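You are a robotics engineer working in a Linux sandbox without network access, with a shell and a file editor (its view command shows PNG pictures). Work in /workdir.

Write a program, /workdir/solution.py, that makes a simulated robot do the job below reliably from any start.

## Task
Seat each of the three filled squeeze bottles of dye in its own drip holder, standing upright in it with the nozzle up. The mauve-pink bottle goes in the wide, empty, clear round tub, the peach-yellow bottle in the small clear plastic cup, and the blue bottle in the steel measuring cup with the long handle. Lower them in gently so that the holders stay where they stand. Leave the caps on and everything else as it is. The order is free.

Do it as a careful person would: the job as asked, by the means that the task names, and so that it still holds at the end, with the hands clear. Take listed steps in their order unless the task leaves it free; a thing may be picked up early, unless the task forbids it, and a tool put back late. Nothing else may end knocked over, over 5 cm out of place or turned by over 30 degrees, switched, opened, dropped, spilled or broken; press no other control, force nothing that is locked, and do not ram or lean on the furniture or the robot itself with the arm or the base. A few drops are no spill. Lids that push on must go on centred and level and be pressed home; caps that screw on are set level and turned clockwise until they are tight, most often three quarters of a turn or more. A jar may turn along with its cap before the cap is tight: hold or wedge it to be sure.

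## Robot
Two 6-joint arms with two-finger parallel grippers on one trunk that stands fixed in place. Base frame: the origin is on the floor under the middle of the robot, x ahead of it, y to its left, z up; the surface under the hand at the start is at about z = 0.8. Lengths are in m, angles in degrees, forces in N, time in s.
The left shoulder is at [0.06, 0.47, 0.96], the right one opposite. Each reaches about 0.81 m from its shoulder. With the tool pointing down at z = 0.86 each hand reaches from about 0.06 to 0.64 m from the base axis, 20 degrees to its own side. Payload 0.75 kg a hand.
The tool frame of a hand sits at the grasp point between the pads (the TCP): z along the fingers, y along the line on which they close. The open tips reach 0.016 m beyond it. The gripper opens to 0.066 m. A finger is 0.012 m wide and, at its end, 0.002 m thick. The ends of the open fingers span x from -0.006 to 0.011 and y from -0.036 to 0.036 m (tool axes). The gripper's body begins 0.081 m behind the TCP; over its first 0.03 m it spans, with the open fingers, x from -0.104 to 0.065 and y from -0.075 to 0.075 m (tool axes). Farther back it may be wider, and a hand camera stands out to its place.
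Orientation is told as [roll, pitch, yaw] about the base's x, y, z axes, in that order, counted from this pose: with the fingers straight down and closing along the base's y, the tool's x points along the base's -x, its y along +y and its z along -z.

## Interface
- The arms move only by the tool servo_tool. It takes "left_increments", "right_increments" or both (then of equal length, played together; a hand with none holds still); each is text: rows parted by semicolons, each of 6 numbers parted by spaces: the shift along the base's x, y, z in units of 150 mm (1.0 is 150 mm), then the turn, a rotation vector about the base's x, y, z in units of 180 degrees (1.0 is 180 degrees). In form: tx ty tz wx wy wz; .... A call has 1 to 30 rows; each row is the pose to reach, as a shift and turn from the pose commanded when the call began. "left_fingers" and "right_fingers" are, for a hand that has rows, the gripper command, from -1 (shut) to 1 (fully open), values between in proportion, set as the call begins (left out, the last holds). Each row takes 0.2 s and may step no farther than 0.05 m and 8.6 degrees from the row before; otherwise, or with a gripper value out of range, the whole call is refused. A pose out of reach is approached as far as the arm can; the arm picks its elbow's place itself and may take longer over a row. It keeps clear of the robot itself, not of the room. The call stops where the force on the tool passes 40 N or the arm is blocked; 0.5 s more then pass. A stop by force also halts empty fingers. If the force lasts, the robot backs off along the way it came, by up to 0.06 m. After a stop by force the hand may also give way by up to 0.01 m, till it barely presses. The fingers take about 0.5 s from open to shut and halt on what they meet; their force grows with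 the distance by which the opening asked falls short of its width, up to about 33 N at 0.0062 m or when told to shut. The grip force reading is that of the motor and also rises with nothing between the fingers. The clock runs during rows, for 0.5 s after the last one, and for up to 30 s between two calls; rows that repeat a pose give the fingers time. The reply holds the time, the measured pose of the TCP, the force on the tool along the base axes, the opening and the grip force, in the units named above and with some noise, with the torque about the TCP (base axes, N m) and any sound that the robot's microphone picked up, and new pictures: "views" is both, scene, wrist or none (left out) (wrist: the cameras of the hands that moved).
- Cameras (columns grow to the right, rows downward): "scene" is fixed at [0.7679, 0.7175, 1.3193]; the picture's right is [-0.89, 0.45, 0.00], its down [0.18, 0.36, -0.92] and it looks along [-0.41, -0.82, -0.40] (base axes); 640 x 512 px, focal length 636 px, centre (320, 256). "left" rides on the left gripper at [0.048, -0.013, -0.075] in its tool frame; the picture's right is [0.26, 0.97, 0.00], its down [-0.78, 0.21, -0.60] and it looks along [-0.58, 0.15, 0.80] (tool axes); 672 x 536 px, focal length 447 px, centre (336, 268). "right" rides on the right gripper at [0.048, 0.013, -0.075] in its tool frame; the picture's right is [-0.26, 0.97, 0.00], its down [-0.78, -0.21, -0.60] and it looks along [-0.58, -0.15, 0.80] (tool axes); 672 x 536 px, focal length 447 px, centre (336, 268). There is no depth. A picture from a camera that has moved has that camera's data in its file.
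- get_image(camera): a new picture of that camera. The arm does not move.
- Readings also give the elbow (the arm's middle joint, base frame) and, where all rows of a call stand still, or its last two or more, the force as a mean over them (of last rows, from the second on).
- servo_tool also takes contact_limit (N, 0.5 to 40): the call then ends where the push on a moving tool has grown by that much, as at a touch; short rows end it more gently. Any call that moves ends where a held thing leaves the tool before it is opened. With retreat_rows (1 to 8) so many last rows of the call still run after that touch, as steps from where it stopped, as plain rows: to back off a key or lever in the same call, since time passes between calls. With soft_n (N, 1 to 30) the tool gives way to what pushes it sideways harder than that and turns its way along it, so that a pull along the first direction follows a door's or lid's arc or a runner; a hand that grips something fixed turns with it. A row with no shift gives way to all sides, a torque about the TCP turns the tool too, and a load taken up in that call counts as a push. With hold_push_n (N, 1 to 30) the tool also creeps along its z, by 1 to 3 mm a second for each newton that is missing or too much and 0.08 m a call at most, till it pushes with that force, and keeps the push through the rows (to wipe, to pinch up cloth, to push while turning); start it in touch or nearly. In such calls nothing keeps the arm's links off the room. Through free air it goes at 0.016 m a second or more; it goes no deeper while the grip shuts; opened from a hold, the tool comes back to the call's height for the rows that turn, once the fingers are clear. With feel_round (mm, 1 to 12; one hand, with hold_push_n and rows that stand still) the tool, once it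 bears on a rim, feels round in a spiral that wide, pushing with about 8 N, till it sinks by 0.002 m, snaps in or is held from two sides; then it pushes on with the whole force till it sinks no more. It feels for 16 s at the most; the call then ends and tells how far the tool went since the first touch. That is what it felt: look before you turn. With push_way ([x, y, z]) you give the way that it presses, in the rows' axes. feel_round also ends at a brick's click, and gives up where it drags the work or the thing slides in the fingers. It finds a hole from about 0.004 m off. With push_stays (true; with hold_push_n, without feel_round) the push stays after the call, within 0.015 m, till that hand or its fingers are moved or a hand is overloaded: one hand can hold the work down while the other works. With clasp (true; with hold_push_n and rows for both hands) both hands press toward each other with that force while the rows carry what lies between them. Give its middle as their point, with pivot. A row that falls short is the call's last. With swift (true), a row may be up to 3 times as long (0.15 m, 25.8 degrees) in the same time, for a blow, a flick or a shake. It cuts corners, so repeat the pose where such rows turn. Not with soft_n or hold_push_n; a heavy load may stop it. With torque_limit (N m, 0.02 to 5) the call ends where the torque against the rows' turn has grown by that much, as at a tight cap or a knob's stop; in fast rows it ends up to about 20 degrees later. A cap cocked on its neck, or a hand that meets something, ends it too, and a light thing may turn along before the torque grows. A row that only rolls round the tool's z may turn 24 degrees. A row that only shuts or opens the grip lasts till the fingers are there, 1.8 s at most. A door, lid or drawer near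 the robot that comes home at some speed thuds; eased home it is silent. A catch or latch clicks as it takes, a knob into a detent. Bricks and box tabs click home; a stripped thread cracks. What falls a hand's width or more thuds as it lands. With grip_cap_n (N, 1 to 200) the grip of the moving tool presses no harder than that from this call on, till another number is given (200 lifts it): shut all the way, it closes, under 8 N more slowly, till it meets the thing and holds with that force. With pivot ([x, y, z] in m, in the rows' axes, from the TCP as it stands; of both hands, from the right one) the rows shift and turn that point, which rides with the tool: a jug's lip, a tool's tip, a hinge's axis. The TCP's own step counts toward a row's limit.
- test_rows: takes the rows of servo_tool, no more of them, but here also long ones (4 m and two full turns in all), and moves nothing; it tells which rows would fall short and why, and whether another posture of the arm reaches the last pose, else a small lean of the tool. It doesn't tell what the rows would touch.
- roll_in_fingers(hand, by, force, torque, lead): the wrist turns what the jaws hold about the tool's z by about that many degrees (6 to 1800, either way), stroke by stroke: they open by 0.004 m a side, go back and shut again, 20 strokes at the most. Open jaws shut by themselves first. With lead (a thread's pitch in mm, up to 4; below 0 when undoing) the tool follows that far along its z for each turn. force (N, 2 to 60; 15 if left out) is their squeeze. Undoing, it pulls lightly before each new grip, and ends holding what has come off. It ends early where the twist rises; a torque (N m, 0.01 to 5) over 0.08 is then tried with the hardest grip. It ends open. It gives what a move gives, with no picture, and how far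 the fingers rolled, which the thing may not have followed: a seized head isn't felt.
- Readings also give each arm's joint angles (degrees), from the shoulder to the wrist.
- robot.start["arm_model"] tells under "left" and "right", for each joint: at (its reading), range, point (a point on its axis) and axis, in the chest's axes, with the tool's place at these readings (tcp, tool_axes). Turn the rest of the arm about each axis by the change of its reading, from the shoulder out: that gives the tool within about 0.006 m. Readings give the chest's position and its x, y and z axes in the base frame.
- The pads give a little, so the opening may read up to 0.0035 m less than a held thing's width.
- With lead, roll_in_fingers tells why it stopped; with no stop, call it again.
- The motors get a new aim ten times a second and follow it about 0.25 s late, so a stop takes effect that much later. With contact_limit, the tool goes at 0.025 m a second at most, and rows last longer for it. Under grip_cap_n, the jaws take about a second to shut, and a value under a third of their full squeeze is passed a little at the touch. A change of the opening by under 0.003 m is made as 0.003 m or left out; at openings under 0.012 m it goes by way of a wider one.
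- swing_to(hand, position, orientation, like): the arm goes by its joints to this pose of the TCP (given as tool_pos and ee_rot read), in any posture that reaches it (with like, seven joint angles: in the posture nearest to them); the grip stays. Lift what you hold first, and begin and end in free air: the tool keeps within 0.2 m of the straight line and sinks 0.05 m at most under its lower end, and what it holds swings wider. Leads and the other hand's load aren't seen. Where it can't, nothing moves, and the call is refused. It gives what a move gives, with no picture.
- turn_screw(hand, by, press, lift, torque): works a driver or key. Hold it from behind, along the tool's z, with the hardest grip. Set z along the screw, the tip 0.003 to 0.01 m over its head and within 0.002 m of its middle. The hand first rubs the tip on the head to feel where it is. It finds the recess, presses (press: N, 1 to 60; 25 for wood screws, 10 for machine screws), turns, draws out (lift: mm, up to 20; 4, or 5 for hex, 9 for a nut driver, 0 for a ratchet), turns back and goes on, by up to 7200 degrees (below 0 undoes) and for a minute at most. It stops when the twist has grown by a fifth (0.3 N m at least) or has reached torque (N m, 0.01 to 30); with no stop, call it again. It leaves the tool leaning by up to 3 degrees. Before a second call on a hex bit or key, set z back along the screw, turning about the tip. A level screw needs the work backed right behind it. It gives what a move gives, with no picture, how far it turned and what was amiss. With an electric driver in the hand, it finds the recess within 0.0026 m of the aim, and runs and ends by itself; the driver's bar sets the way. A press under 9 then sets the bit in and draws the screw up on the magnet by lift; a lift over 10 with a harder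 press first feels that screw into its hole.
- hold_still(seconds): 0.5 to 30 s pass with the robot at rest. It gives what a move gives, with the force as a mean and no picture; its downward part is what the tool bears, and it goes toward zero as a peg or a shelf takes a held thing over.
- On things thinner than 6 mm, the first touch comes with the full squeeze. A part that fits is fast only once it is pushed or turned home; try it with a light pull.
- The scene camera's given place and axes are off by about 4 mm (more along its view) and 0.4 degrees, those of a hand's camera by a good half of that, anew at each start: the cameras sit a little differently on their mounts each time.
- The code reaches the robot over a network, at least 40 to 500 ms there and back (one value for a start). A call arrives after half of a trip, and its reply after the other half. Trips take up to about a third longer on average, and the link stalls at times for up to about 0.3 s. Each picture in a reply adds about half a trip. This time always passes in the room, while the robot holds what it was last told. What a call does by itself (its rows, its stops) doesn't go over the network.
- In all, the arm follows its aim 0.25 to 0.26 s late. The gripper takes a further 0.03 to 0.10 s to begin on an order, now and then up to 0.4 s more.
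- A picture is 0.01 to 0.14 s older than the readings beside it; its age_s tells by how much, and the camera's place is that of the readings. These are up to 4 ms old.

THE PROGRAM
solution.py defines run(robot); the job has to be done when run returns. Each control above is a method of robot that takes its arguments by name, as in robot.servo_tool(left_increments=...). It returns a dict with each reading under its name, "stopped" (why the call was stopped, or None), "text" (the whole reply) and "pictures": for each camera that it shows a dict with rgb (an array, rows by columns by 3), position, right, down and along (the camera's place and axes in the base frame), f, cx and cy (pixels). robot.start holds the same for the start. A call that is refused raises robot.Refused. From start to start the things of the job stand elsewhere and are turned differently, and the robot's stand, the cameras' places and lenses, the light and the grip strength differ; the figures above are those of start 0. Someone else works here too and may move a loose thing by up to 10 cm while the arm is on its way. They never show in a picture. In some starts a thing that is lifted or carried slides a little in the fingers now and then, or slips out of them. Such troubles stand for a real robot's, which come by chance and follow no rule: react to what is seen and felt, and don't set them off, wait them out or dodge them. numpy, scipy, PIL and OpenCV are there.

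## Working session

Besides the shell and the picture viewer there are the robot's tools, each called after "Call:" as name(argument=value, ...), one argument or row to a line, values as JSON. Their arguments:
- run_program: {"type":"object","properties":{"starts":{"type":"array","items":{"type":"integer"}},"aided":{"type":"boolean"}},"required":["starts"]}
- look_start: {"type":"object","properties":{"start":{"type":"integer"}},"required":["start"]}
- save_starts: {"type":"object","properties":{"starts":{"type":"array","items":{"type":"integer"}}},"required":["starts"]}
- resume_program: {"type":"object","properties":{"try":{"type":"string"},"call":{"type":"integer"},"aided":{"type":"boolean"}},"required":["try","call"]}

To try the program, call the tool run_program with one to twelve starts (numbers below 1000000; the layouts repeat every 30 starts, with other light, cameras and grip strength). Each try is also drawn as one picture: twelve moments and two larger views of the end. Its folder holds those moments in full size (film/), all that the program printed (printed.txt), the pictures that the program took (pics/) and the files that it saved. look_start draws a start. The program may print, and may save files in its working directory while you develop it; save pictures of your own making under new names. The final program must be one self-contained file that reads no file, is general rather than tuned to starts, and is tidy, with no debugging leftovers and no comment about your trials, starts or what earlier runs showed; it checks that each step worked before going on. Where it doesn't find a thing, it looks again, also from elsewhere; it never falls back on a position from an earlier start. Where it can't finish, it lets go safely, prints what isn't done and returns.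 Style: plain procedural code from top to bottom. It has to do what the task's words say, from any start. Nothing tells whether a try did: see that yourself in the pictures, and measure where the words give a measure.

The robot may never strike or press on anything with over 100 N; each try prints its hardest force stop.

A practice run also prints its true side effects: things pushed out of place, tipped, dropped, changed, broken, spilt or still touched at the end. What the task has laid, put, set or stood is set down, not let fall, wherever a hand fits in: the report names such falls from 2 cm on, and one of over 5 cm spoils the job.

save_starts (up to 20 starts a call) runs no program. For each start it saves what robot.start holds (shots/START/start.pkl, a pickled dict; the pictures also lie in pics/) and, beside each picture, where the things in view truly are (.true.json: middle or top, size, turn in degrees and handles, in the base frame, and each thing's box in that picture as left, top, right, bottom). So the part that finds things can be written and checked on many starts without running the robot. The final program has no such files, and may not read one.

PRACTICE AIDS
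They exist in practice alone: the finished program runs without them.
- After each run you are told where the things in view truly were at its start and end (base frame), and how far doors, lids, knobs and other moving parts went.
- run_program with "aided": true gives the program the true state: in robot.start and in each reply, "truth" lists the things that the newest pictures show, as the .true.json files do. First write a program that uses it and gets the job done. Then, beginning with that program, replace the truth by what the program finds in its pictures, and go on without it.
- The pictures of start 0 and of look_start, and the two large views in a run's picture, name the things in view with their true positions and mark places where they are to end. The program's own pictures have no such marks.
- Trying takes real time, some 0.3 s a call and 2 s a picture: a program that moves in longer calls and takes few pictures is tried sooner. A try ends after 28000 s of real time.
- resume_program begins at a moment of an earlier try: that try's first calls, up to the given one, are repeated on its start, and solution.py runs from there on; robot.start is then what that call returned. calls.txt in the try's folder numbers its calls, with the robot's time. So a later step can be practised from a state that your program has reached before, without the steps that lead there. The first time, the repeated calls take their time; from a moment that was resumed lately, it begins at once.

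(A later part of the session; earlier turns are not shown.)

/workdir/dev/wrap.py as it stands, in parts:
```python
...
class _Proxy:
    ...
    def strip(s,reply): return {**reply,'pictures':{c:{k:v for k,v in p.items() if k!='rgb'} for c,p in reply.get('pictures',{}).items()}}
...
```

```bash
cd /workdir; cmp solution.py dev/final_candidate.py && echo same; wc -l solution.py; ls runs | tail -15; for s in 21 22 132; do d=$(ls -d runs/01[78]_start$s 2>/dev/null); echo "== $d"; ls $d; ls $d/pics | grep png | tr '\n' ' '; echo; done
```

```text
same
1348 solution.py
016_start129
016_start130
016_start131
017_start132
017_start133
018_start20
018_start21
018_start22
018_start23
018_start24
018_start25
018_start26
018_start27
018_start28
018_start29
== runs/018_start21
calls.txt
film
film.png
pics
printed.txt
solution.py
000_left.png 000_right.png 000_scene.png 007_left.png 010_left.png 014_left.png 018_right.png 022_right.png 025_right.png 028_scene.png 032_right.png 033_scene.png 038_right.png 039_scene.png 048_left.png 049_scene.png 054_left.png 055_scene.png 058_left.png 059_scene.png 064_left.png 065_scene.png 070_left.png 071_scene.png 078_left.png 079_scene.png 084_left.png 085_scene.png 091_right.png 092_left.png 093_scene.png 098_scene.png 103_right.png 104_scene.png 108_right.png 109_scene.png 116_left.png 117_scene.png 120_left.png 121_scene.png 126_right.png 127_left.png 128_scene.png 135_scene.png 138_left.png 139_scene.png 143_left.png 144_scene.png 152_right.png 153_scene.png 156_right.png 157_scene.png 160_right.png 161_scene.png 166_right.png 167_scene.png 172_right.png 173_scene.png 179_right.png 180_scene.png 185_right.png 186_scene.png 191_left.png 192_right.png 193_scene.png 200_scene.png 203_left.png 204_scene.png 208_left.png 209_scene.png 216_right.png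 217_scene.png 221_right.png 222_scene.png 225_right.png 226_scene.png 231_right.png 232_scene.png 237_right.png 238_scene.png 243_right.png 244_scene.png 247_right.png 248_scene.png 253_right.png 254_scene.png 259_left.png 260_right.png 261_scene.png 267_scene.png 
== runs/018_start22
calls.txt
film
film.png
pics
printed.txt
solution.py
000_left.png 000_right.png 000_scene.png 007_left.png 011_left.png 014_left.png 018_right.png 022_right.png 025_right.png 028_scene.png 032_right.png 033_scene.png 038_right.png 039_scene.png 048_left.png 049_scene.png 054_left.png 055_scene.png 059_left.png 060_scene.png 065_left.png 067_scene.png 076_left.png 077_scene.png 088_left.png 089_scene.png 094_left.png 096_scene.png 101_right.png 103_left.png 104_scene.png 110_scene.png 113_left.png 114_scene.png 118_left.png 119_scene.png 127_right.png 128_scene.png 132_right.png 133_scene.png 137_right.png 139_scene.png 144_right.png 145_scene.png 150_right.png 151_scene.png 157_right.png 158_scene.png 163_right.png 164_scene.png 169_left.png 170_right.png 171_scene.png 177_scene.png 180_right.png 181_scene.png 185_right.png 186_scene.png 193_left.png 194_scene.png 198_left.png 199_scene.png 209_left.png 210_scene.png 215_right.png 216_left.png 217_scene.png 222_scene.png 225_right.png 226_scene.png 230_right.png 231_scene.png 238_left.png 239_scene.png 242_left.png 243_scene.png 248_right.png 249_left.png 250_scene.png 255_scene.png 259_right.png 260_scene.png 264_right.png 265_scene.png 271_left.png 272_scene.png 275_left.png 276_scene.png 281_right.png 282_left.png 283_scene.png 289_scene.png 292_right.png 293_scene.png 297_right.png 298_scene.png 304_left.png 305_scene.png 309_left.png 310_scene.png 312_left.png 313_scene.png 316_left.png 317_scene.png 320_left.png 321_scene.png 329_left.png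 330_scene.png 335_left.png 336_scene.png 340_left.png 341_scene.png 346_left.png 347_scene.png 352_right.png 353_left.png 354_scene.png 358_scene.png 
== runs/017_start132
calls.txt
film
film.png
pics
printed.txt
solution.py
000_left.png 000_right.png 000_scene.png 007_left.png 011_left.png 014_left.png 018_right.png 022_right.png 025_right.png 028_scene.png 032_left.png 033_scene.png 038_left.png 039_scene.png 048_right.png 049_scene.png 054_right.png 055_scene.png 060_right.png 061_scene.png 070_right.png 071_scene.png 080_right.png 081_scene.png 089_right.png 090_scene.png 095_right.png 096_scene.png 101_left.png 102_right.png 104_scene.png 110_scene.png 113_right.png 114_scene.png 118_right.png 119_scene.png 126_left.png 127_scene.png 131_left.png 132_scene.png 134_left.png 135_scene.png 138_left.png 139_scene.png 142_left.png 143_scene.png 147_left.png 148_scene.png 155_left.png 156_scene.png 163_left.png 164_scene.png 170_left.png 171_scene.png 176_left.png 177_scene.png 182_right.png 183_left.png 184_scene.png 189_scene.png 192_right.png 193_scene.png 197_right.png 198_scene.png 205_left.png 206_scene.png 210_left.png 211_scene.png 222_left.png 223_scene.png 228_right.png 229_left.png 230_scene.png 235_scene.png 238_right.png 239_scene.png 243_right.png 244_scene.png 251_left.png 252_scene.png 256_left.png 257_scene.png 261_left.png 262_scene.png 267_left.png 268_scene.png 276_left.png 277_scene.png 281_left.png 282_scene.png 287_left.png 288_scene.png 293_right.png 294_left.png 295_scene.png 301_scene.png 
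```

```bash
cd /workdir; d=runs/018_start21; sed -n 92,125p $d/calls.txt | cut -c1-220; echo; d=runs/018_start22; sed -n 160,275p $d/calls.txt | cut -c1-200
```

```text
92 164.2 s hold_still
93 164.3 s get_image
94 164.5 s get_image
95 165.7 s servo_tool
96 168.3 s servo_tool
97 169.9 s servo_tool
98 175.4 s servo_tool
99 176.6 s hold_still
100 176.7 s get_image
101 176.8 s get_image
102 180.2 s servo_tool
103 181.3 s hold_still
104 181.4 s get_image
105 181.6 s get_image
106 183.2 s servo_tool
107 184.7 s servo_tool
108 187.6 s servo_tool
109 188.7 s hold_still
110 188.8 s get_image
111 188.9 s get_image
112 189.1 s get_image
113 195.0 s servo_tool
114 201.7 s servo_tool
115 202.9 s servo_tool
116 203.9 s servo_tool
117 205.0 s hold_still
118 205.1 s get_image
119 211.5 s servo_tool
120 212.7 s hold_still
121 212.8 s get_image
122 212.9 s get_image
123 214.4 s servo_tool
124 217.0 s servo_tool
125 218.1 s hold_still

160 269.9 s get_image
161 271.5 s servo_tool
162 274.2 s servo_tool
163 275.4 s hold_still
164 275.6 s get_image
165 275.9 s get_image
166 277.2 s servo_tool
167 279.9 s servo_tool
168 280.8 s servo_tool
169 282.5 s servo_tool
170 288.6 s servo_tool
171 289.8 s hold_still
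172 290.0 s get_image
173 290.3 s get_image
174 294.0 s servo_tool
175 295.2 s servo_tool
176 296.4 s hold_still
177 296.6 s get_image
178 296.8 s get_image
179 299.1 s servo_tool
180 301.2 s servo_tool
181 303.2 s servo_tool
182 304.7 s servo_tool
183 305.6 s servo_tool
184 307.1 s servo_tool
185 308.2 s servo_tool
186 309.3 s servo_tool
187 310.4 s hold_still
188 310.6 s get_image
189 310.9 s get_image
190 313.0 s servo_tool
191 314.4 s servo_tool
192 317.5 s servo_tool
193 318.7 s hold_still
194 318.9 s get_image
195 319.1 s get_image
196 319.4 s get_image
197 326.0 s servo_tool
198 332.5 s servo_tool
199 333.6 s servo_tool
200 334.7 s hold_still
201 334.9 s get_image
202 342.1 s servo_tool
203 343.3 s hold_still
204 343.5 s get_image
205 343.8 s get_image
206 345.5 s servo_tool
207 348.2 s servo_tool
208 349.4 s hold_still
209 349.6 s get_image
210 349.8 s get_image
211 351.3 s servo_tool
212 354.2 s servo_tool
213 355.0 s servo_tool
214 357.3 s servo_tool
215 363.4 s servo_tool
216 364.6 s hold_still
217 364.7 s get_image
218 365.0 s get_image
219 368.8 s servo_tool
220 370.0 s hold_still
221 370.1 s get_image
222 370.4 s get_image
223 372.2 s servo_tool
224 373.7 s servo_tool
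225 376.6 s servo_tool
226 377.8 s hold_still
227 378.0 s get_image
228 378.2 s get_image
229 378.5 s get_image
230 385.3 s servo_tool
231 391.8 s servo_tool
232 392.9 s servo_tool
233 394.0 s hold_still
234 394.2 s get_image
235 401.5 s servo_tool
236 402.6 s servo_tool
237 403.8 s hold_still
238 403.9 s get_image
239 404.2 s get_image
240 406.1 s servo_tool
241 408.7 s servo_tool
242 409.9 s hold_still
243 410.1 s get_image
244 410.3 s get_image
245 411.9 s servo_tool
246 414.5 s servo_tool
247 416.2 s servo_tool
248 422.7 s servo_tool
249 423.9 s hold_still
250 424.1 s get_image
251 424.3 s get_image
252 427.9 s servo_tool
253 429.1 s hold_still
254 429.3 s get_image
255 429.6 s get_image
256 431.5 s servo_tool
257 432.9 s servo_tool
258 435.8 s servo_tool
259 437.0 s hold_still
260 437.2 s get_image
261 437.4 s get_image
262 437.7 s get_image
263 444.8 s servo_tool
264 451.5 s servo_tool
265 452.4 s servo_tool
266 453.3 s servo_tool
267 454.5 s hold_still
268 454.7 s get_image
269 462.0 s servo_tool
270 463.2 s hold_still
271 463.4 s get_image
272 463.6 s get_image
273 465.4 s servo_tool
274 468.1 s servo_tool
275 469.2 s hold_still
```

```bash
cd /workdir; cat > dev/mont_final.py <<'E'
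import sys,glob,os
from PIL import Image,ImageDraw
def mont(d,names,out,cols=4,w=420):
    h=int(w*0.8); rows=(len(names)+cols-1)//cols
    M=Image.new('RGB',(cols*w,rows*h))
    for i,n in enumerate(names):
        im=Image.open(f'{d}/pics/{n}.png').convert('RGB').resize((w,h))
        ImageDraw.Draw(im).rectangle([0,0,90,14],fill='black'); ImageDraw.Draw(im).text((2,2),n,fill='yellow')
        M.paste(im,((i%cols)*w,(i//cols)*h))
    M.save(out)
mont('runs/018_start21','108_right 109_scene 116_left 117_scene 120_left 121_scene 126_right 128_scene 138_left 139_scene 143_left 144_scene'.split(),'dev/m21.png')
mont('runs/018_start22','185_right 193_left 198_left 209_left 230_right 238_left 242_left 250_scene 264_right 271_left 275_left 283_scene'.split(),'dev/m22.png')
E
cat runs/018_start21/pics/116_left.json | head -40
grep -c get_image runs/018_start21/calls.txt; ls runs/018_start21/pics/*.png | wc -l
python3 - <<'E'
import glob,os
for d in ['runs/018_start21','runs/018_start22','runs/017_start132','runs/018_start20']:
    calls=[l.split() for l in open(d+'/calls.txt') if 'get_image' in l]
    pics=sorted(os.path.basename(p)[:-4] for p in glob.glob(d+'/pics/*.png') if not os.path.basename(p).startswith('000'))
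    print(d,len(calls),len(pics))
    print(' '.join(f'{c[0]}={p}' for c,p in zip(calls,pics)))
E
```

```text
{"position": [0.4802, 0.2898, 1.0684], "right": [0.947, 0.2859, -0.1465], "down": [0.2134, -0.2187, 0.9522], "along": [0.2403, -0.933, -0.2681], "f": 447.2, "cx": 336.0, "cy": 268.0, "age_s": 0.049}87
90
runs/018_start21 87 87
5=007_left 8=010_left 11=014_left 14=018_right 17=022_right 20=025_right 22=028_scene 25=032_right 26=033_scene 30=038_right 31=039_scene 38=048_left 39=049_scene 43=054_left 44=055_scene 47=058_left 48=059_scene 53=064_left 54=065_scene 59=070_left 60=071_scene 66=078_left 67=079_scene 72=084_left 73=085_scene 78=091_right 79=092_left 80=093_scene 84=098_scene 88=103_right 89=104_scene 93=108_right 94=109_scene 100=116_left 101=117_scene 104=120_left 105=121_scene 110=126_right 111=127_left 112=128_scene 118=135_scene 121=138_left 122=139_scene 126=143_left 127=144_scene 134=152_right 135=153_scene 138=156_right 139=157_scene 142=160_right 143=161_scene 148=166_right 149=167_scene 154=172_right 155=173_scene 161=179_right 162=180_scene 167=185_right 168=186_scene 173=191_left 174=192_right 175=193_scene 181=200_scene 184=203_left 185=204_scene 189=208_left 190=209_scene 197=216_right 198=217_scene 202=221_right 203=222_scene 206=225_right 207=226_scene 212=231_right 213=232_scene 218=237_right 219=238_scene 224=243_right 225=244_scene 228=247_right 229=248_scene 234=253_right 235=254_scene 240=259_left 241=260_right 242=261_scene 248=267_scene
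runs/018_start22 115 115
5=007_left 8=011_left 11=014_left 14=018_right 17=022_right 20=025_right 22=028_scene 25=032_right 26=033_scene 30=038_right 31=039_scene 38=048_left 39=049_scene 43=054_left 44=055_scene 47=059_left 48=060_scene 53=065_left 54=067_scene 62=076_left 63=077_scene 73=088_left 74=089_scene 79=094_left 80=096_scene 85=101_right 86=103_left 87=104_scene 92=110_scene 95=113_left 96=114_scene 100=118_left 101=119_scene 108=127_right 109=128_scene 113=132_right 114=133_scene 118=137_right 119=139_scene 124=144_right 125=145_scene 130=150_right 131=151_scene 137=157_right 138=158_scene 143=163_right 144=164_scene 149=169_left 150=170_right 151=171_scene 156=177_scene 159=180_right 160=181_scene 164=185_right 165=186_scene 172=193_left 173=194_scene 177=198_left 178=199_scene 188=209_left 189=210_scene 194=215_right 195=216_left 196=217_scene 201=222_scene 204=225_right 205=226_scene 209=230_right 210=231_scene 217=238_left 218=239_scene 221=242_left 222=243_scene 227=248_right 228=249_left 229=250_scene 234=255_scene 238=259_right 239=260_scene 243=264_right 244=265_scene 250=271_left 251=272_scene 254=275_left 255=276_scene 260=281_right 261=282_left 262=283_scene 268=289_scene 271=292_right 272=293_scene 276=297_right 277=298_scene 283=304_left 284=305_scene 288=309_left 289=310_scene 291=312_left 292=313_scene 295=316_left 296=317_scene 299=320_left 300=321_scene 308=329_left 309=330_scene 314=335_left 315=336_scene 319=340_left 320=341_scene 325=346_left 326=347_scene 331=352_right 332=353_left 333=354_scene 337=358_scene
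runs/017_start132 93 93
5=007_left 8=011_left 11=014_left 14=018_right 17=022_right 20=025_right 22=028_scene 25=032_left 26=033_scene 30=038_left 31=039_scene 38=048_right 39=049_scene 43=054_right 44=055_scene 48=060_right 49=061_scene 57=070_right 58=071_scene 66=080_right 67=081_scene 74=089_right 75=090_scene 80=095_right 81=096_scene 86=101_left 87=102_right 88=104_scene 93=110_scene 96=113_right 97=114_scene 101=118_right 102=119_scene 108=126_left 109=127_scene 113=131_left 114=132_scene 116=134_left 117=135_scene 120=138_left 121=139_scene 124=142_left 125=143_scene 129=147_left 130=148_scene 137=155_left 138=156_scene 145=163_left 146=164_scene 152=170_left 153=171_scene 158=176_left 159=177_scene 164=182_right 165=183_left 166=184_scene 171=189_scene 174=192_right 175=193_scene 179=197_right 180=198_scene 187=205_left 188=206_scene 192=210_left 193=211_scene 204=222_left 205=223_scene 210=228_right 211=229_left 212=230_scene 217=235_scene 220=238_right 221=239_scene 225=243_right 226=244_scene 233=251_left 234=252_scene 238=256_left 239=257_scene 243=261_left 244=262_scene 249=267_left 250=268_scene 258=276_left 259=277_scene 263=281_left 264=282_scene 269=287_left 270=288_scene 275=293_right 276=294_left 277=295_scene 283=301_scene
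runs/018_start20 75 75
5=007_left 8=010_left 11=014_left 14=018_right 17=022_right 20=025_right 22=028_scene 25=032_right 26=033_scene 30=038_right 31=039_scene 37=047_left 38=048_scene 42=053_left 43=054_scene 46=058_left 47=059_scene 52=064_left 53=065_scene 58=070_left 59=071_scene 65=077_left 66=078_scene 71=083_left 72=084_scene 77=090_right 78=091_left 79=092_scene 84=098_scene 87=101_left 88=102_scene 92=106_left 93=107_scene 99=114_right 100=115_scene 102=117_right 103=118_scene 107=122_right 108=123_scene 112=127_right 113=128_scene 120=135_right 121=136_scene 126=141_right 127=142_scene 135=150_right 136=151_scene 141=156_right 142=157_scene 147=162_left 148=163_right 149=164_scene 153=169_scene 157=173_right 158=174_scene 162=178_right 163=179_scene 170=186_left 171=188_scene 175=192_left 176=193_scene 180=197_left 181=198_scene 186=203_left 187=204_scene 192=209_left 193=210_scene 197=214_left 198=215_scene 203=220_left 204=221_scene 209=226_right 210=227_left 211=228_scene 216=233_scene
```

```bash
cd /workdir; grep -n "^def " solution.py | sed -n 1,200p; sed -n '/^def run/,$p' solution.py
```

```text
37:def turn(vector):
42:def turn_of(matrix):
47:def about(axis, angle):
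53:def about_y(angle):
57:def about_z(angle):
61:def skew(v):
65:def unit(v):
69:def heading_of(v):
73:def compose(outer, inner):
77:def inverse(pose):
81:def tool_axes(heading, pitch):
86:def solve_arm(hand, pos, axes):
104:def arm_error_map(hand, pose):
117:def arm_balls(hand, pos, axes, gap=OPEN):
155:def extend(belief, doubt, start=0.0, parent=None, share=0.0):
167:def free_body(belief, pose, doubt):
173:def shift_pivot(offset):
178:def riding_on(body, pos, axes):
183:def pose_of(body, mean):
188:def relative_map(thing, camera, mean):
204:def wall(r0, h0, r1, h1, count):
210:def ring(radius, height, count):
214:def arc(lie, radius, height, count):
218:def solid(radius, heights):
223:def hollow(r0, r1, height):
230:def shape(radius, height, balls, points):
260:def finger_shade(camera, size):
268:def features(rgb):
281:def sample(image, pixels, mode=cv2.INTER_LINEAR):
286:def to_pixels(view, points):
290:def outline(view, eye, form, feet, spines):
315:def in_sight(depth, points, pixels):
319:def contrast(view, pixels, normals, shows, blurred=False):
333:def evidence(view, eye, depth, form, feet, spines, blurred=False):
342:def thing_balls(form, pose):
347:def shade(view, eye, balls):
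360:def shade_for(world, mean, view, name):
375:def model_doubt(foot, eye):
383:def best_twist(world, view, eye, depth, form, pose, spread):
405:def edge_pull(view, eye, depth, form, foot, spine, reach):
422:def fit_view(world, belief, view, name, body):
451:def fit(world, belief, views, name, body):
465:def taken(world, name, feet):
475:def likely_spots(world, views, name, low, high, count):
505:def search(world, views, name, low, high, count=3):
516:def convincing(trial, least):
521:def confirmed(trial):
526:def accept(world, name, trial):
530:def where(world, name):
535:def standing_places(world):
541:def tint_of(world, views, name):
560:def new_world(robot):
580:def lens_of(camera, picture):
585:def camera_pose(picture):
590:def take_readings(world, reply):
597:def has_bottle(arm):
602:def has_slipped(arm):
607:def renew_play(world, hand):
616:def hand_body(world, hand, reading=None):
624:def hand_pose(world, hand):
628:def renew_grip(world, hand):
639:def release(world, hand):
647:def make_views(world, pictures):
664:def look(world, cameras):
673:def track(world, views, name):
696:def watch(world, cameras):
724:def raised(pose, height):
728:def backed(pose, distance):
732:def between(start, goal, shares):
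738:def length(start, goal):
743:def sweep(poses, step=0.015):
749:def without(places, name):
753:def room_for(world, places, balls=NO_BALLS, load=None):
767:def loaded_balls(hand, pos, axes, load):
776:def clearance(hand, pos, axes, room):
787:def strain(world, hand, pos, axes, room):
796:def strain_cost(strains):
800:def way_cost(world, hand, pos, axes, room, allowed):
808:def route(world, hand, start, goal, room):
837:def stances(world, hand, hold, foot, height, room, allowed=1.0):
852:def hover_height(holder):
856:def transfers(world, bottle, places, spot=None):
872:def with_carry(world, plans):
886:def is_free(places, foot):
891:def free_spots(world, places, count):
898:def relay(world, bottle):
909:def next_transfer(world, waiting):
926:def lookouts(world, hand, foot, hiders, room):
962:def reading_for(world, hand, pose):
971:def servo(world, hand, rows, **options):
987:def move(world, hand, goal, pace):
1000:def settle(world, hand, goal, pace, tolerance):
1010:def follow(world, hand, poses):
1015:def travel(world, hand, goal):
1026:def set_fingers(world, hand, opening):
1041:def station(hand, bearing, distance, height, pitch, swerve):
1047:def park(world, hand):
1052:def name_by_colour(world, views, names):
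1061:def find_missing(world, views):
1081:def all_known(world):
1085:def survey(world, views):
1110:def has_firm_grip(arm):
1115:def has_changed(world, places):
1120:def reach_round(world, plan):
1136:def take(world, plan):
1154:def hanging_foot(world, hand):
1158:def hangs_over(world, hand, foot):
1162:def upright_at(world, hand, foot):
1170:def post_lookout(world, hand, foot, way):
1183:def plan_carry(world, hand, foot, height):
1197:def carry(world, hand, foot, height):
1214:def descend(world, hand, foot, height):
1224:def touch_down(world, hand, foot):
1237:def centre(world, hand, holder, share):
1257:def lower(world, hand, holder):
1266:def seat(world, hand, holder):
1283:def put_down(world, hand, spot):
1297:def let_go(world, hand):
1307:def transfer(world, plan):
1320:def is_seated(world, bottle):
1327:def run(robot):
def run(robot):
    """Survey the table, then transfer bottles until each is seen to stand in its holder."""
    world = new_world(robot)
    survey(world, make_views(world, robot.start["pictures"]))
    for _ in range(14):
        waiting = [bottle for bottle, holder in HOLDER_OF.items()
                   if bottle in world.things and holder in world.things and not is_seated(world, bottle)]
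        plan = next_transfer(world, waiting) if waiting else None
        if not plan:
            break
        transfer(world, plan)
        if all_known(world):
            park(world, OTHER[plan.hand])
            park(world, plan.hand)
            watch(world, ["scene"])
        else:
            survey(world, [])
    for hand in SHOULDER:
        park(world, hand)
    for bottle, holder in HOLDER_OF.items():
        if not is_seated(world, bottle):
            print(f"Not done: the {bottle} is not in the {holder}.")
```

```bash
cd /workdir; cat > dev/mont_final.py <<'E'
from PIL import Image,ImageDraw
def mont(d,names,out,cols=4,w=440):
    h=int(w*0.8); rows=(len(names)+cols-1)//cols
    M=Image.new('RGB',(cols*w,rows*h))
    for i,n in enumerate(names):
        im=Image.open(f'{d}/pics/{n}.png').convert('RGB').resize((w,h))
        ImageDraw.Draw(im).rectangle([0,0,90,14],fill='black'); ImageDraw.Draw(im).text((2,2),n,fill='yellow')
        M.paste(im,((i%cols)*w,(i//cols)*h))
    M.save(out)
mont('runs/018_start21','116_left 117_scene 120_left 121_scene 127_left 128_scene 138_left 139_scene'.split(),'dev/m21.png')
mont('runs/018_start22','193_left 194_scene 198_left 199_scene 238_left 239_scene 242_left 243_scene 271_left 272_scene 275_left 276_scene'.split(),'dev/m22.png')
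mont('runs/017_start132','205_left 206_scene 210_left 211_scene 222_left 223_scene 229_left 230_scene'.split(),'dev/m132.png')
mont('runs/018_start20','092_scene 098_scene 102_scene 107_scene 115_scene 118_scene 123_scene 128_scene'.split(),'dev/m20.png')
E
python3 dev/mont_final.py; sed -n '/^def has_bottle/,/^def renew_play/p;/^def has_firm_grip/,/^def hanging_foot/p;/^def transfer(/,/^def is_seated/p' solution.py
```

```text
def has_bottle(arm):
    """Whether the fingers are round a bottle's body."""
    return SHUT + 0.003 < arm.gap < 0.054


def has_slipped(arm):
    """Whether the bottle that a hand is taken to hold has left its fingers."""
    return arm.holds is not None and not has_bottle(arm)


def renew_play(world, hand):
def has_firm_grip(arm):
    """Whether the fingers are still well below the shoulder of the bottle that they hold."""
    return has_bottle(arm) and inverse(arm.load)[0][2] < GRIP_HEIGHT + 0.025


def has_changed(world, places):
    """Whether a thing no longer stands where it did."""
    return any(np.linalg.norm(where(world, name)[0] - foot) > 0.015 for name, foot in places.items())


def reach_round(world, plan):
    """Go in from the standoff till the open fingers are round the bottle, looking on the way."""
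    hand, places = plan.hand, standing_places(world)
    for now, then in ((STANDOFF, 0.05), (0.05, 0.0)):
        seen = watch(world, [hand, "scene"])[plan.bottle]
        if not confirmed(seen):
            world.lost.add(plan.bottle)
            return False
        foot, axes = where(world, plan.bottle)
        grasp = foot + GRIP_HEIGHT * axes[:, 2], plan.take[1]
        if has_changed(world, places) or not (settle(world, hand, backed(grasp, now), SLOW, 0.006) and
                                              settle(world, hand, backed(grasp, then), SLOW, 0.003 + 0.1 * then)):
            return False
    return True


def take(world, plan):
    """Grip a bottle by its upper body; if that fails, the open hand goes back to the standoff."""
    hand, arm = plan.hand, world.hands[plan.hand]
    if not travel(world, hand, backed(plan.take, STANDOFF)):
        return False
    if reach_round(world, plan):
        set_fingers(world, hand, SHUT)
        if has_bottle(arm):
            foot, axes = compose(inverse(hand_pose(world, hand)), where(world, plan.bottle))
            spine, across = unit(axes[:, 2] * [1, 0, 1]), np.array([0.0, 1.0, 0.0])
            arm.grip = foot * [1, 0, 1], np.c_[np.cross(across, spine), across, spine]
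            arm.holds, arm.load, arm.slide = plan.bottle, arm.grip, None
            return True
        set_fingers(world, hand, OPEN)
    move(world, hand, backed(plan.take, STANDOFF), SLOW)
    return False


def hanging_foot(world, hand):
def transfer(world, plan):
    """Take a bottle and leave it standing, in its holder if possible.  Things lost from sight are forgotten."""
    hand = plan.hand
    if take(world, plan):
        if not (plan.holder and seat(world, hand, plan.holder)):
            put_down(world, hand, plan.spot)
        let_go(world, hand)
        if not confirmed(watch(world, [hand, OTHER[hand], "scene"])[plan.bottle]):
            world.lost.add(plan.bottle)
    while world.lost:
        del world.things[world.lost.pop()]


def is_seated(world, bottle):
```

View /workdir/dev/m21.png

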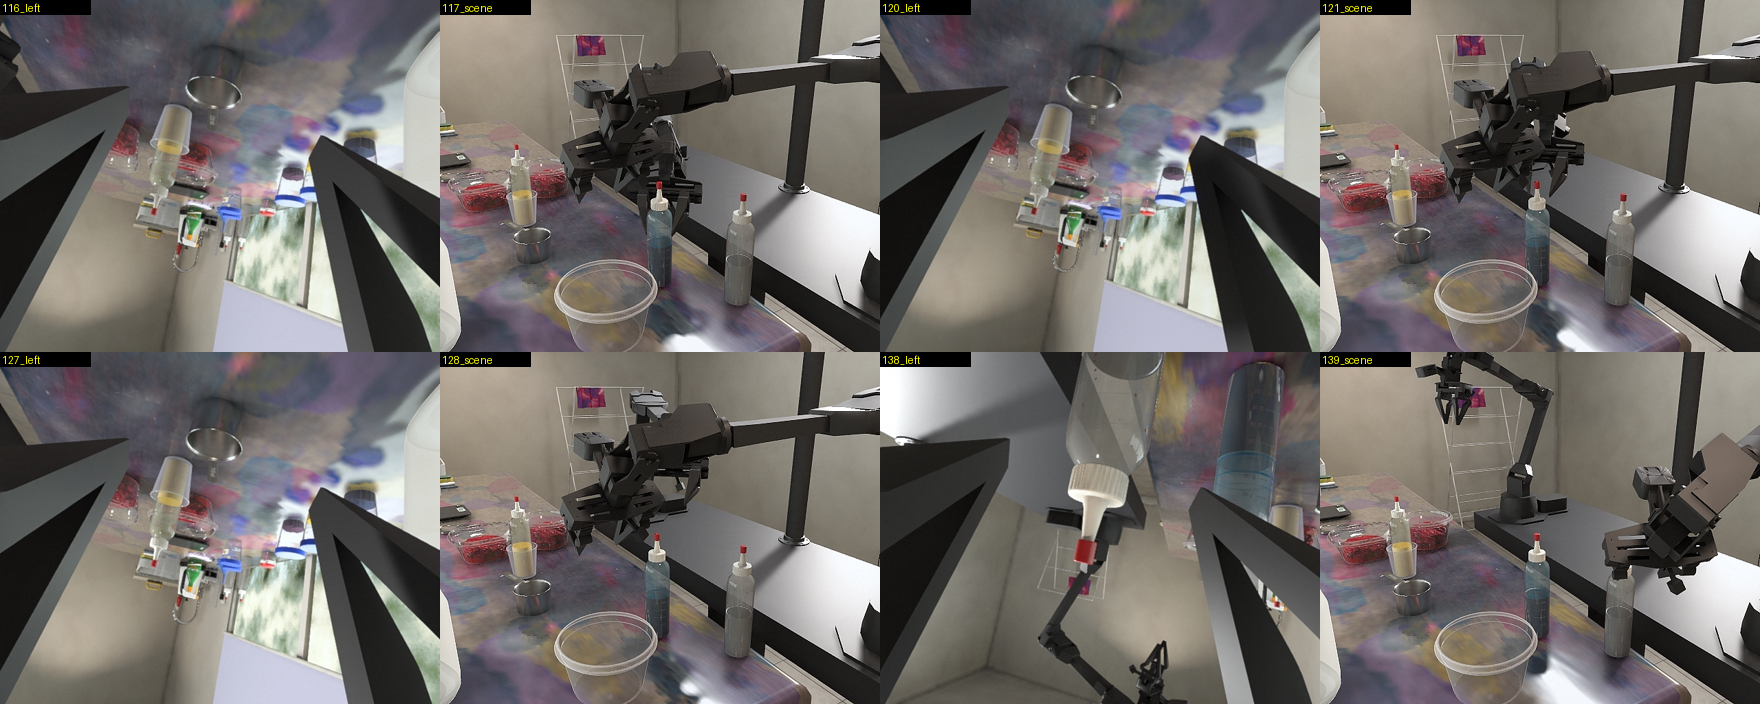

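View /workdir/dev/m22.png

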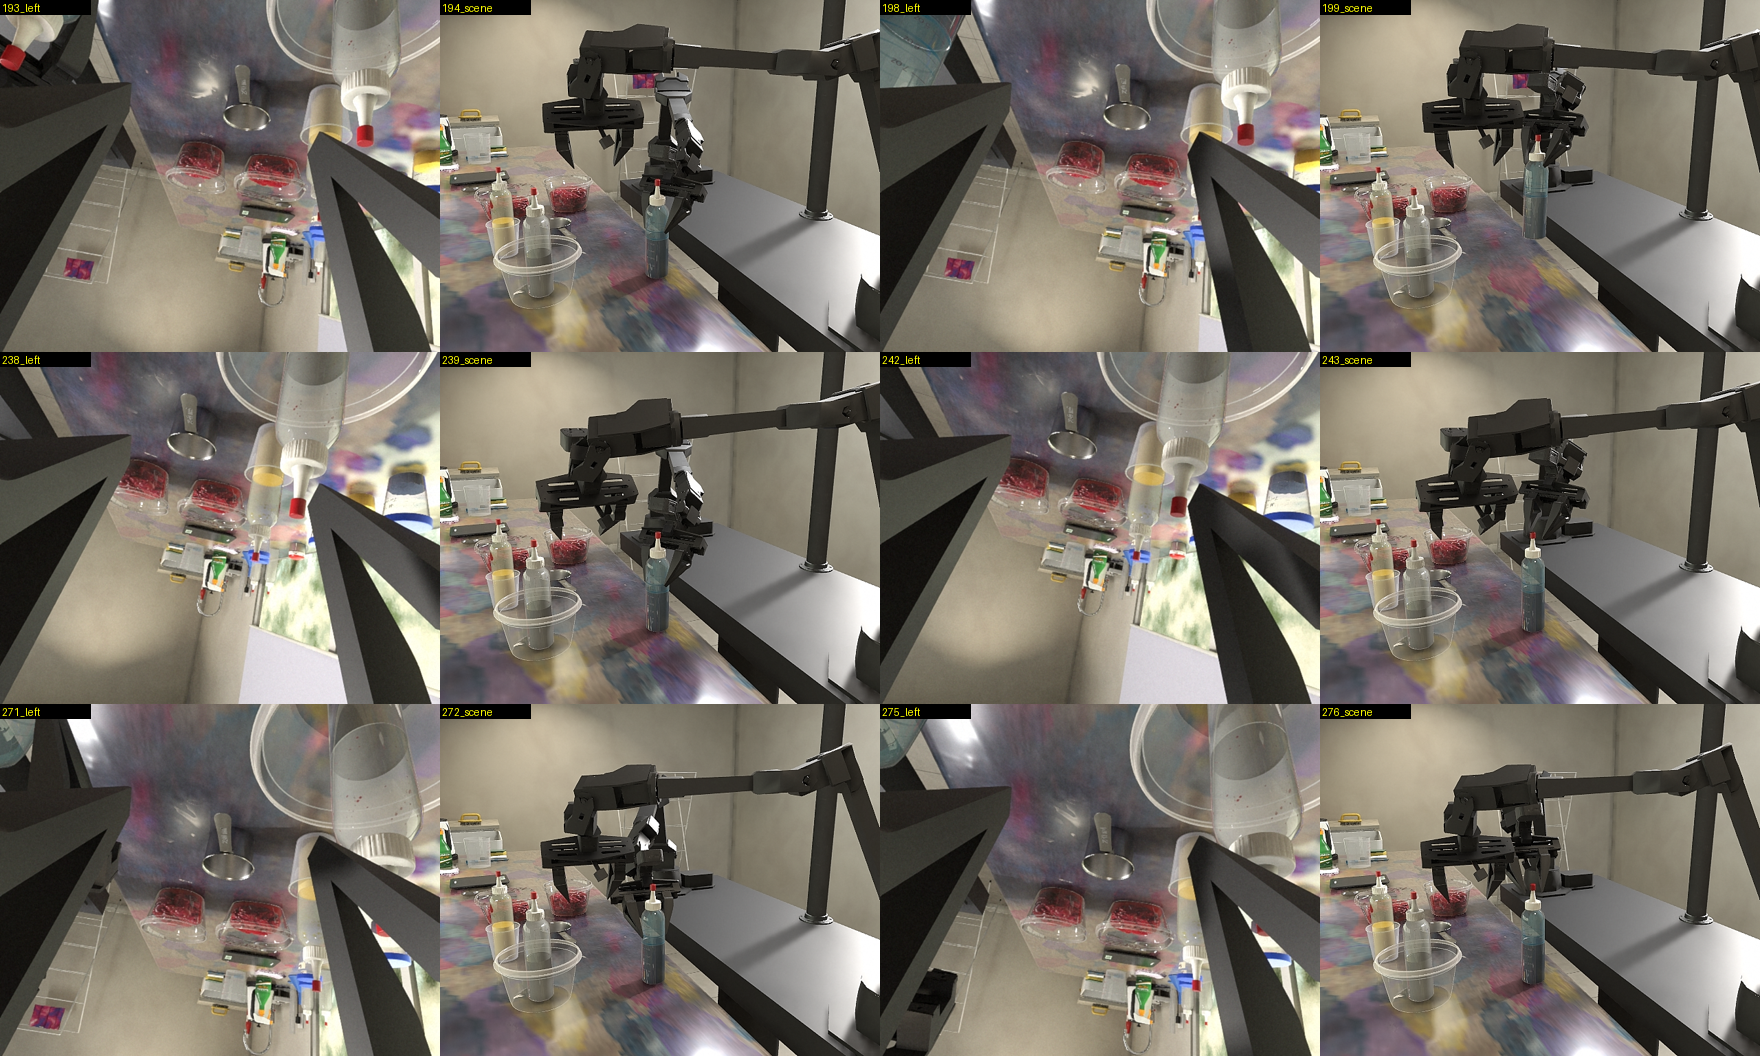

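View /workdir/dev/m132.png

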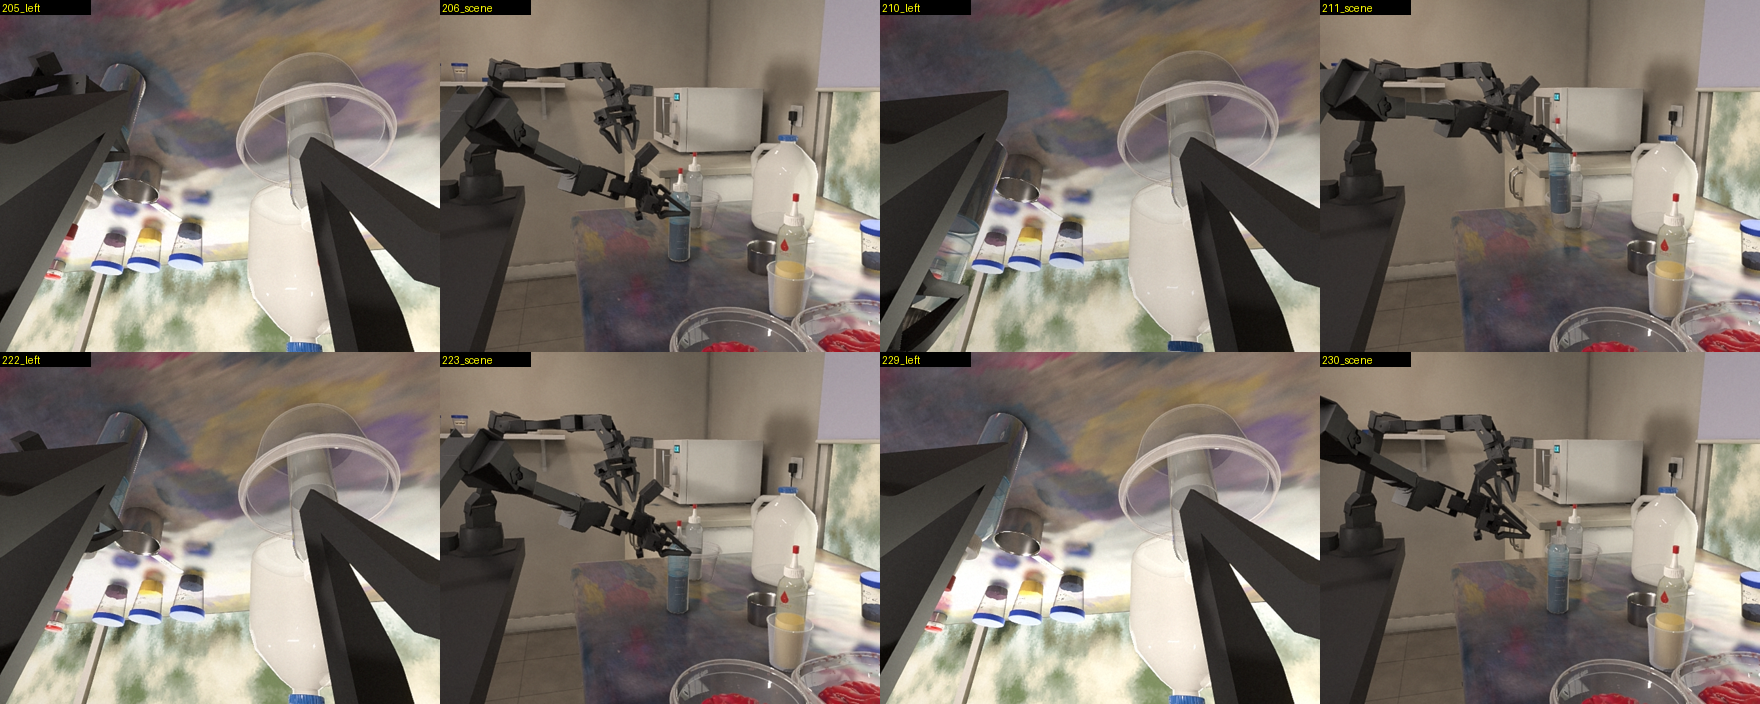

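View /workdir/dev/m20.png

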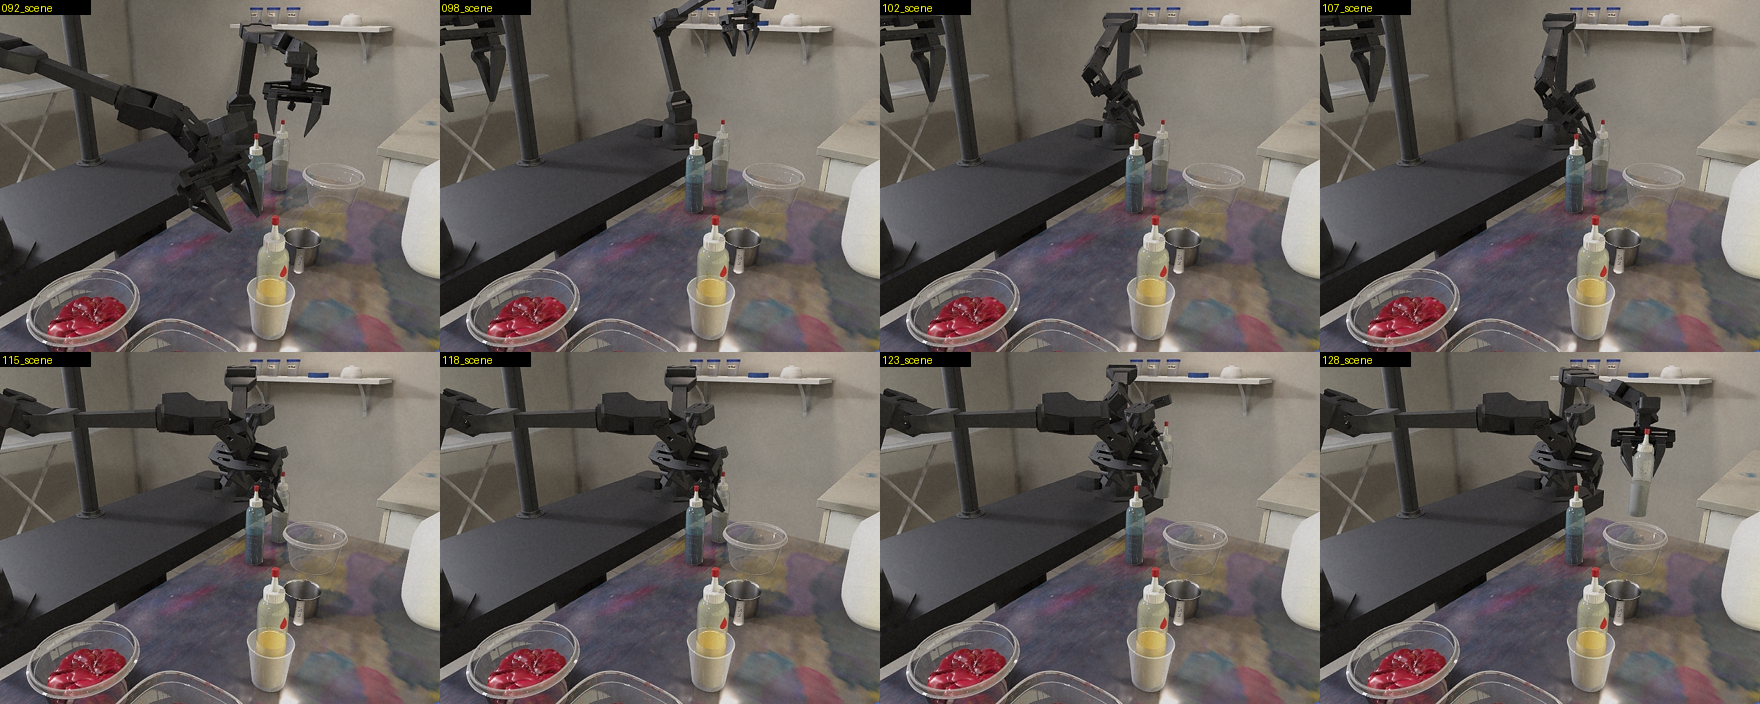

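```bash
cd /workdir; python3 - <<'E'
import glob
for d in sorted(glob.glob('runs/017_*')+glob.glob('runs/018_*')):
    c=[l.split() for l in open(d+'/calls.txt') if l.strip() and l.split()[0].isdigit()]
    k=[x[-1] for x in c]
    rel=[c[i][0] for i in range(len(k)-2) if k[i:i+3]==['get_image']*3]
    print(d,len(c),'calls',c[-1][1],'s; releases',len(rel),rel,'| printed:',repr(open(d+'/printed.txt').read()[:200]))
E
for d in runs/017_* runs/018_*; do cmp -s $d/solution.py solution.py || echo "differs $d"; done
```

```text
runs/017_start132 283 calls 459.5 s; releases 4 ['86', '164', '210', '275'] | printed: ''
runs/017_start133 215 calls 372.6 s; releases 3 ['78', '142', '208'] | printed: ''
runs/018_start20 216 calls 333.3 s; releases 3 ['77', '147', '209'] | printed: ''
runs/018_start21 248 calls 379.1 s; releases 4 ['78', '110', '173', '240'] | printed: ''
runs/018_start22 337 calls 553.0 s; releases 6 ['85', '149', '194', '227', '260', '331'] | printed: ''
runs/018_start23 222 calls 349.4 s; releases 3 ['83', '147', '215'] | printed: ''
runs/018_start24 213 calls 299.9 s; releases 3 ['83', '145', '206'] | printed: ''
runs/018_start25 216 calls 313.7 s; releases 3 ['78', '142', '209'] | printed: ''
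runs/018_start26 222 calls 386.9 s; releases 3 ['88', '150', '214'] | printed: ''
runs/018_start27 216 calls 303.1 s; releases 3 ['83', '146', '209'] | printed: ''
runs/018_start28 217 calls 393.4 s; releases 3 ['80', '146', '210'] | printed: ''
runs/018_start29 211 calls 330.6 s; releases 3 ['77', '142', '204'] | printed: ''
```

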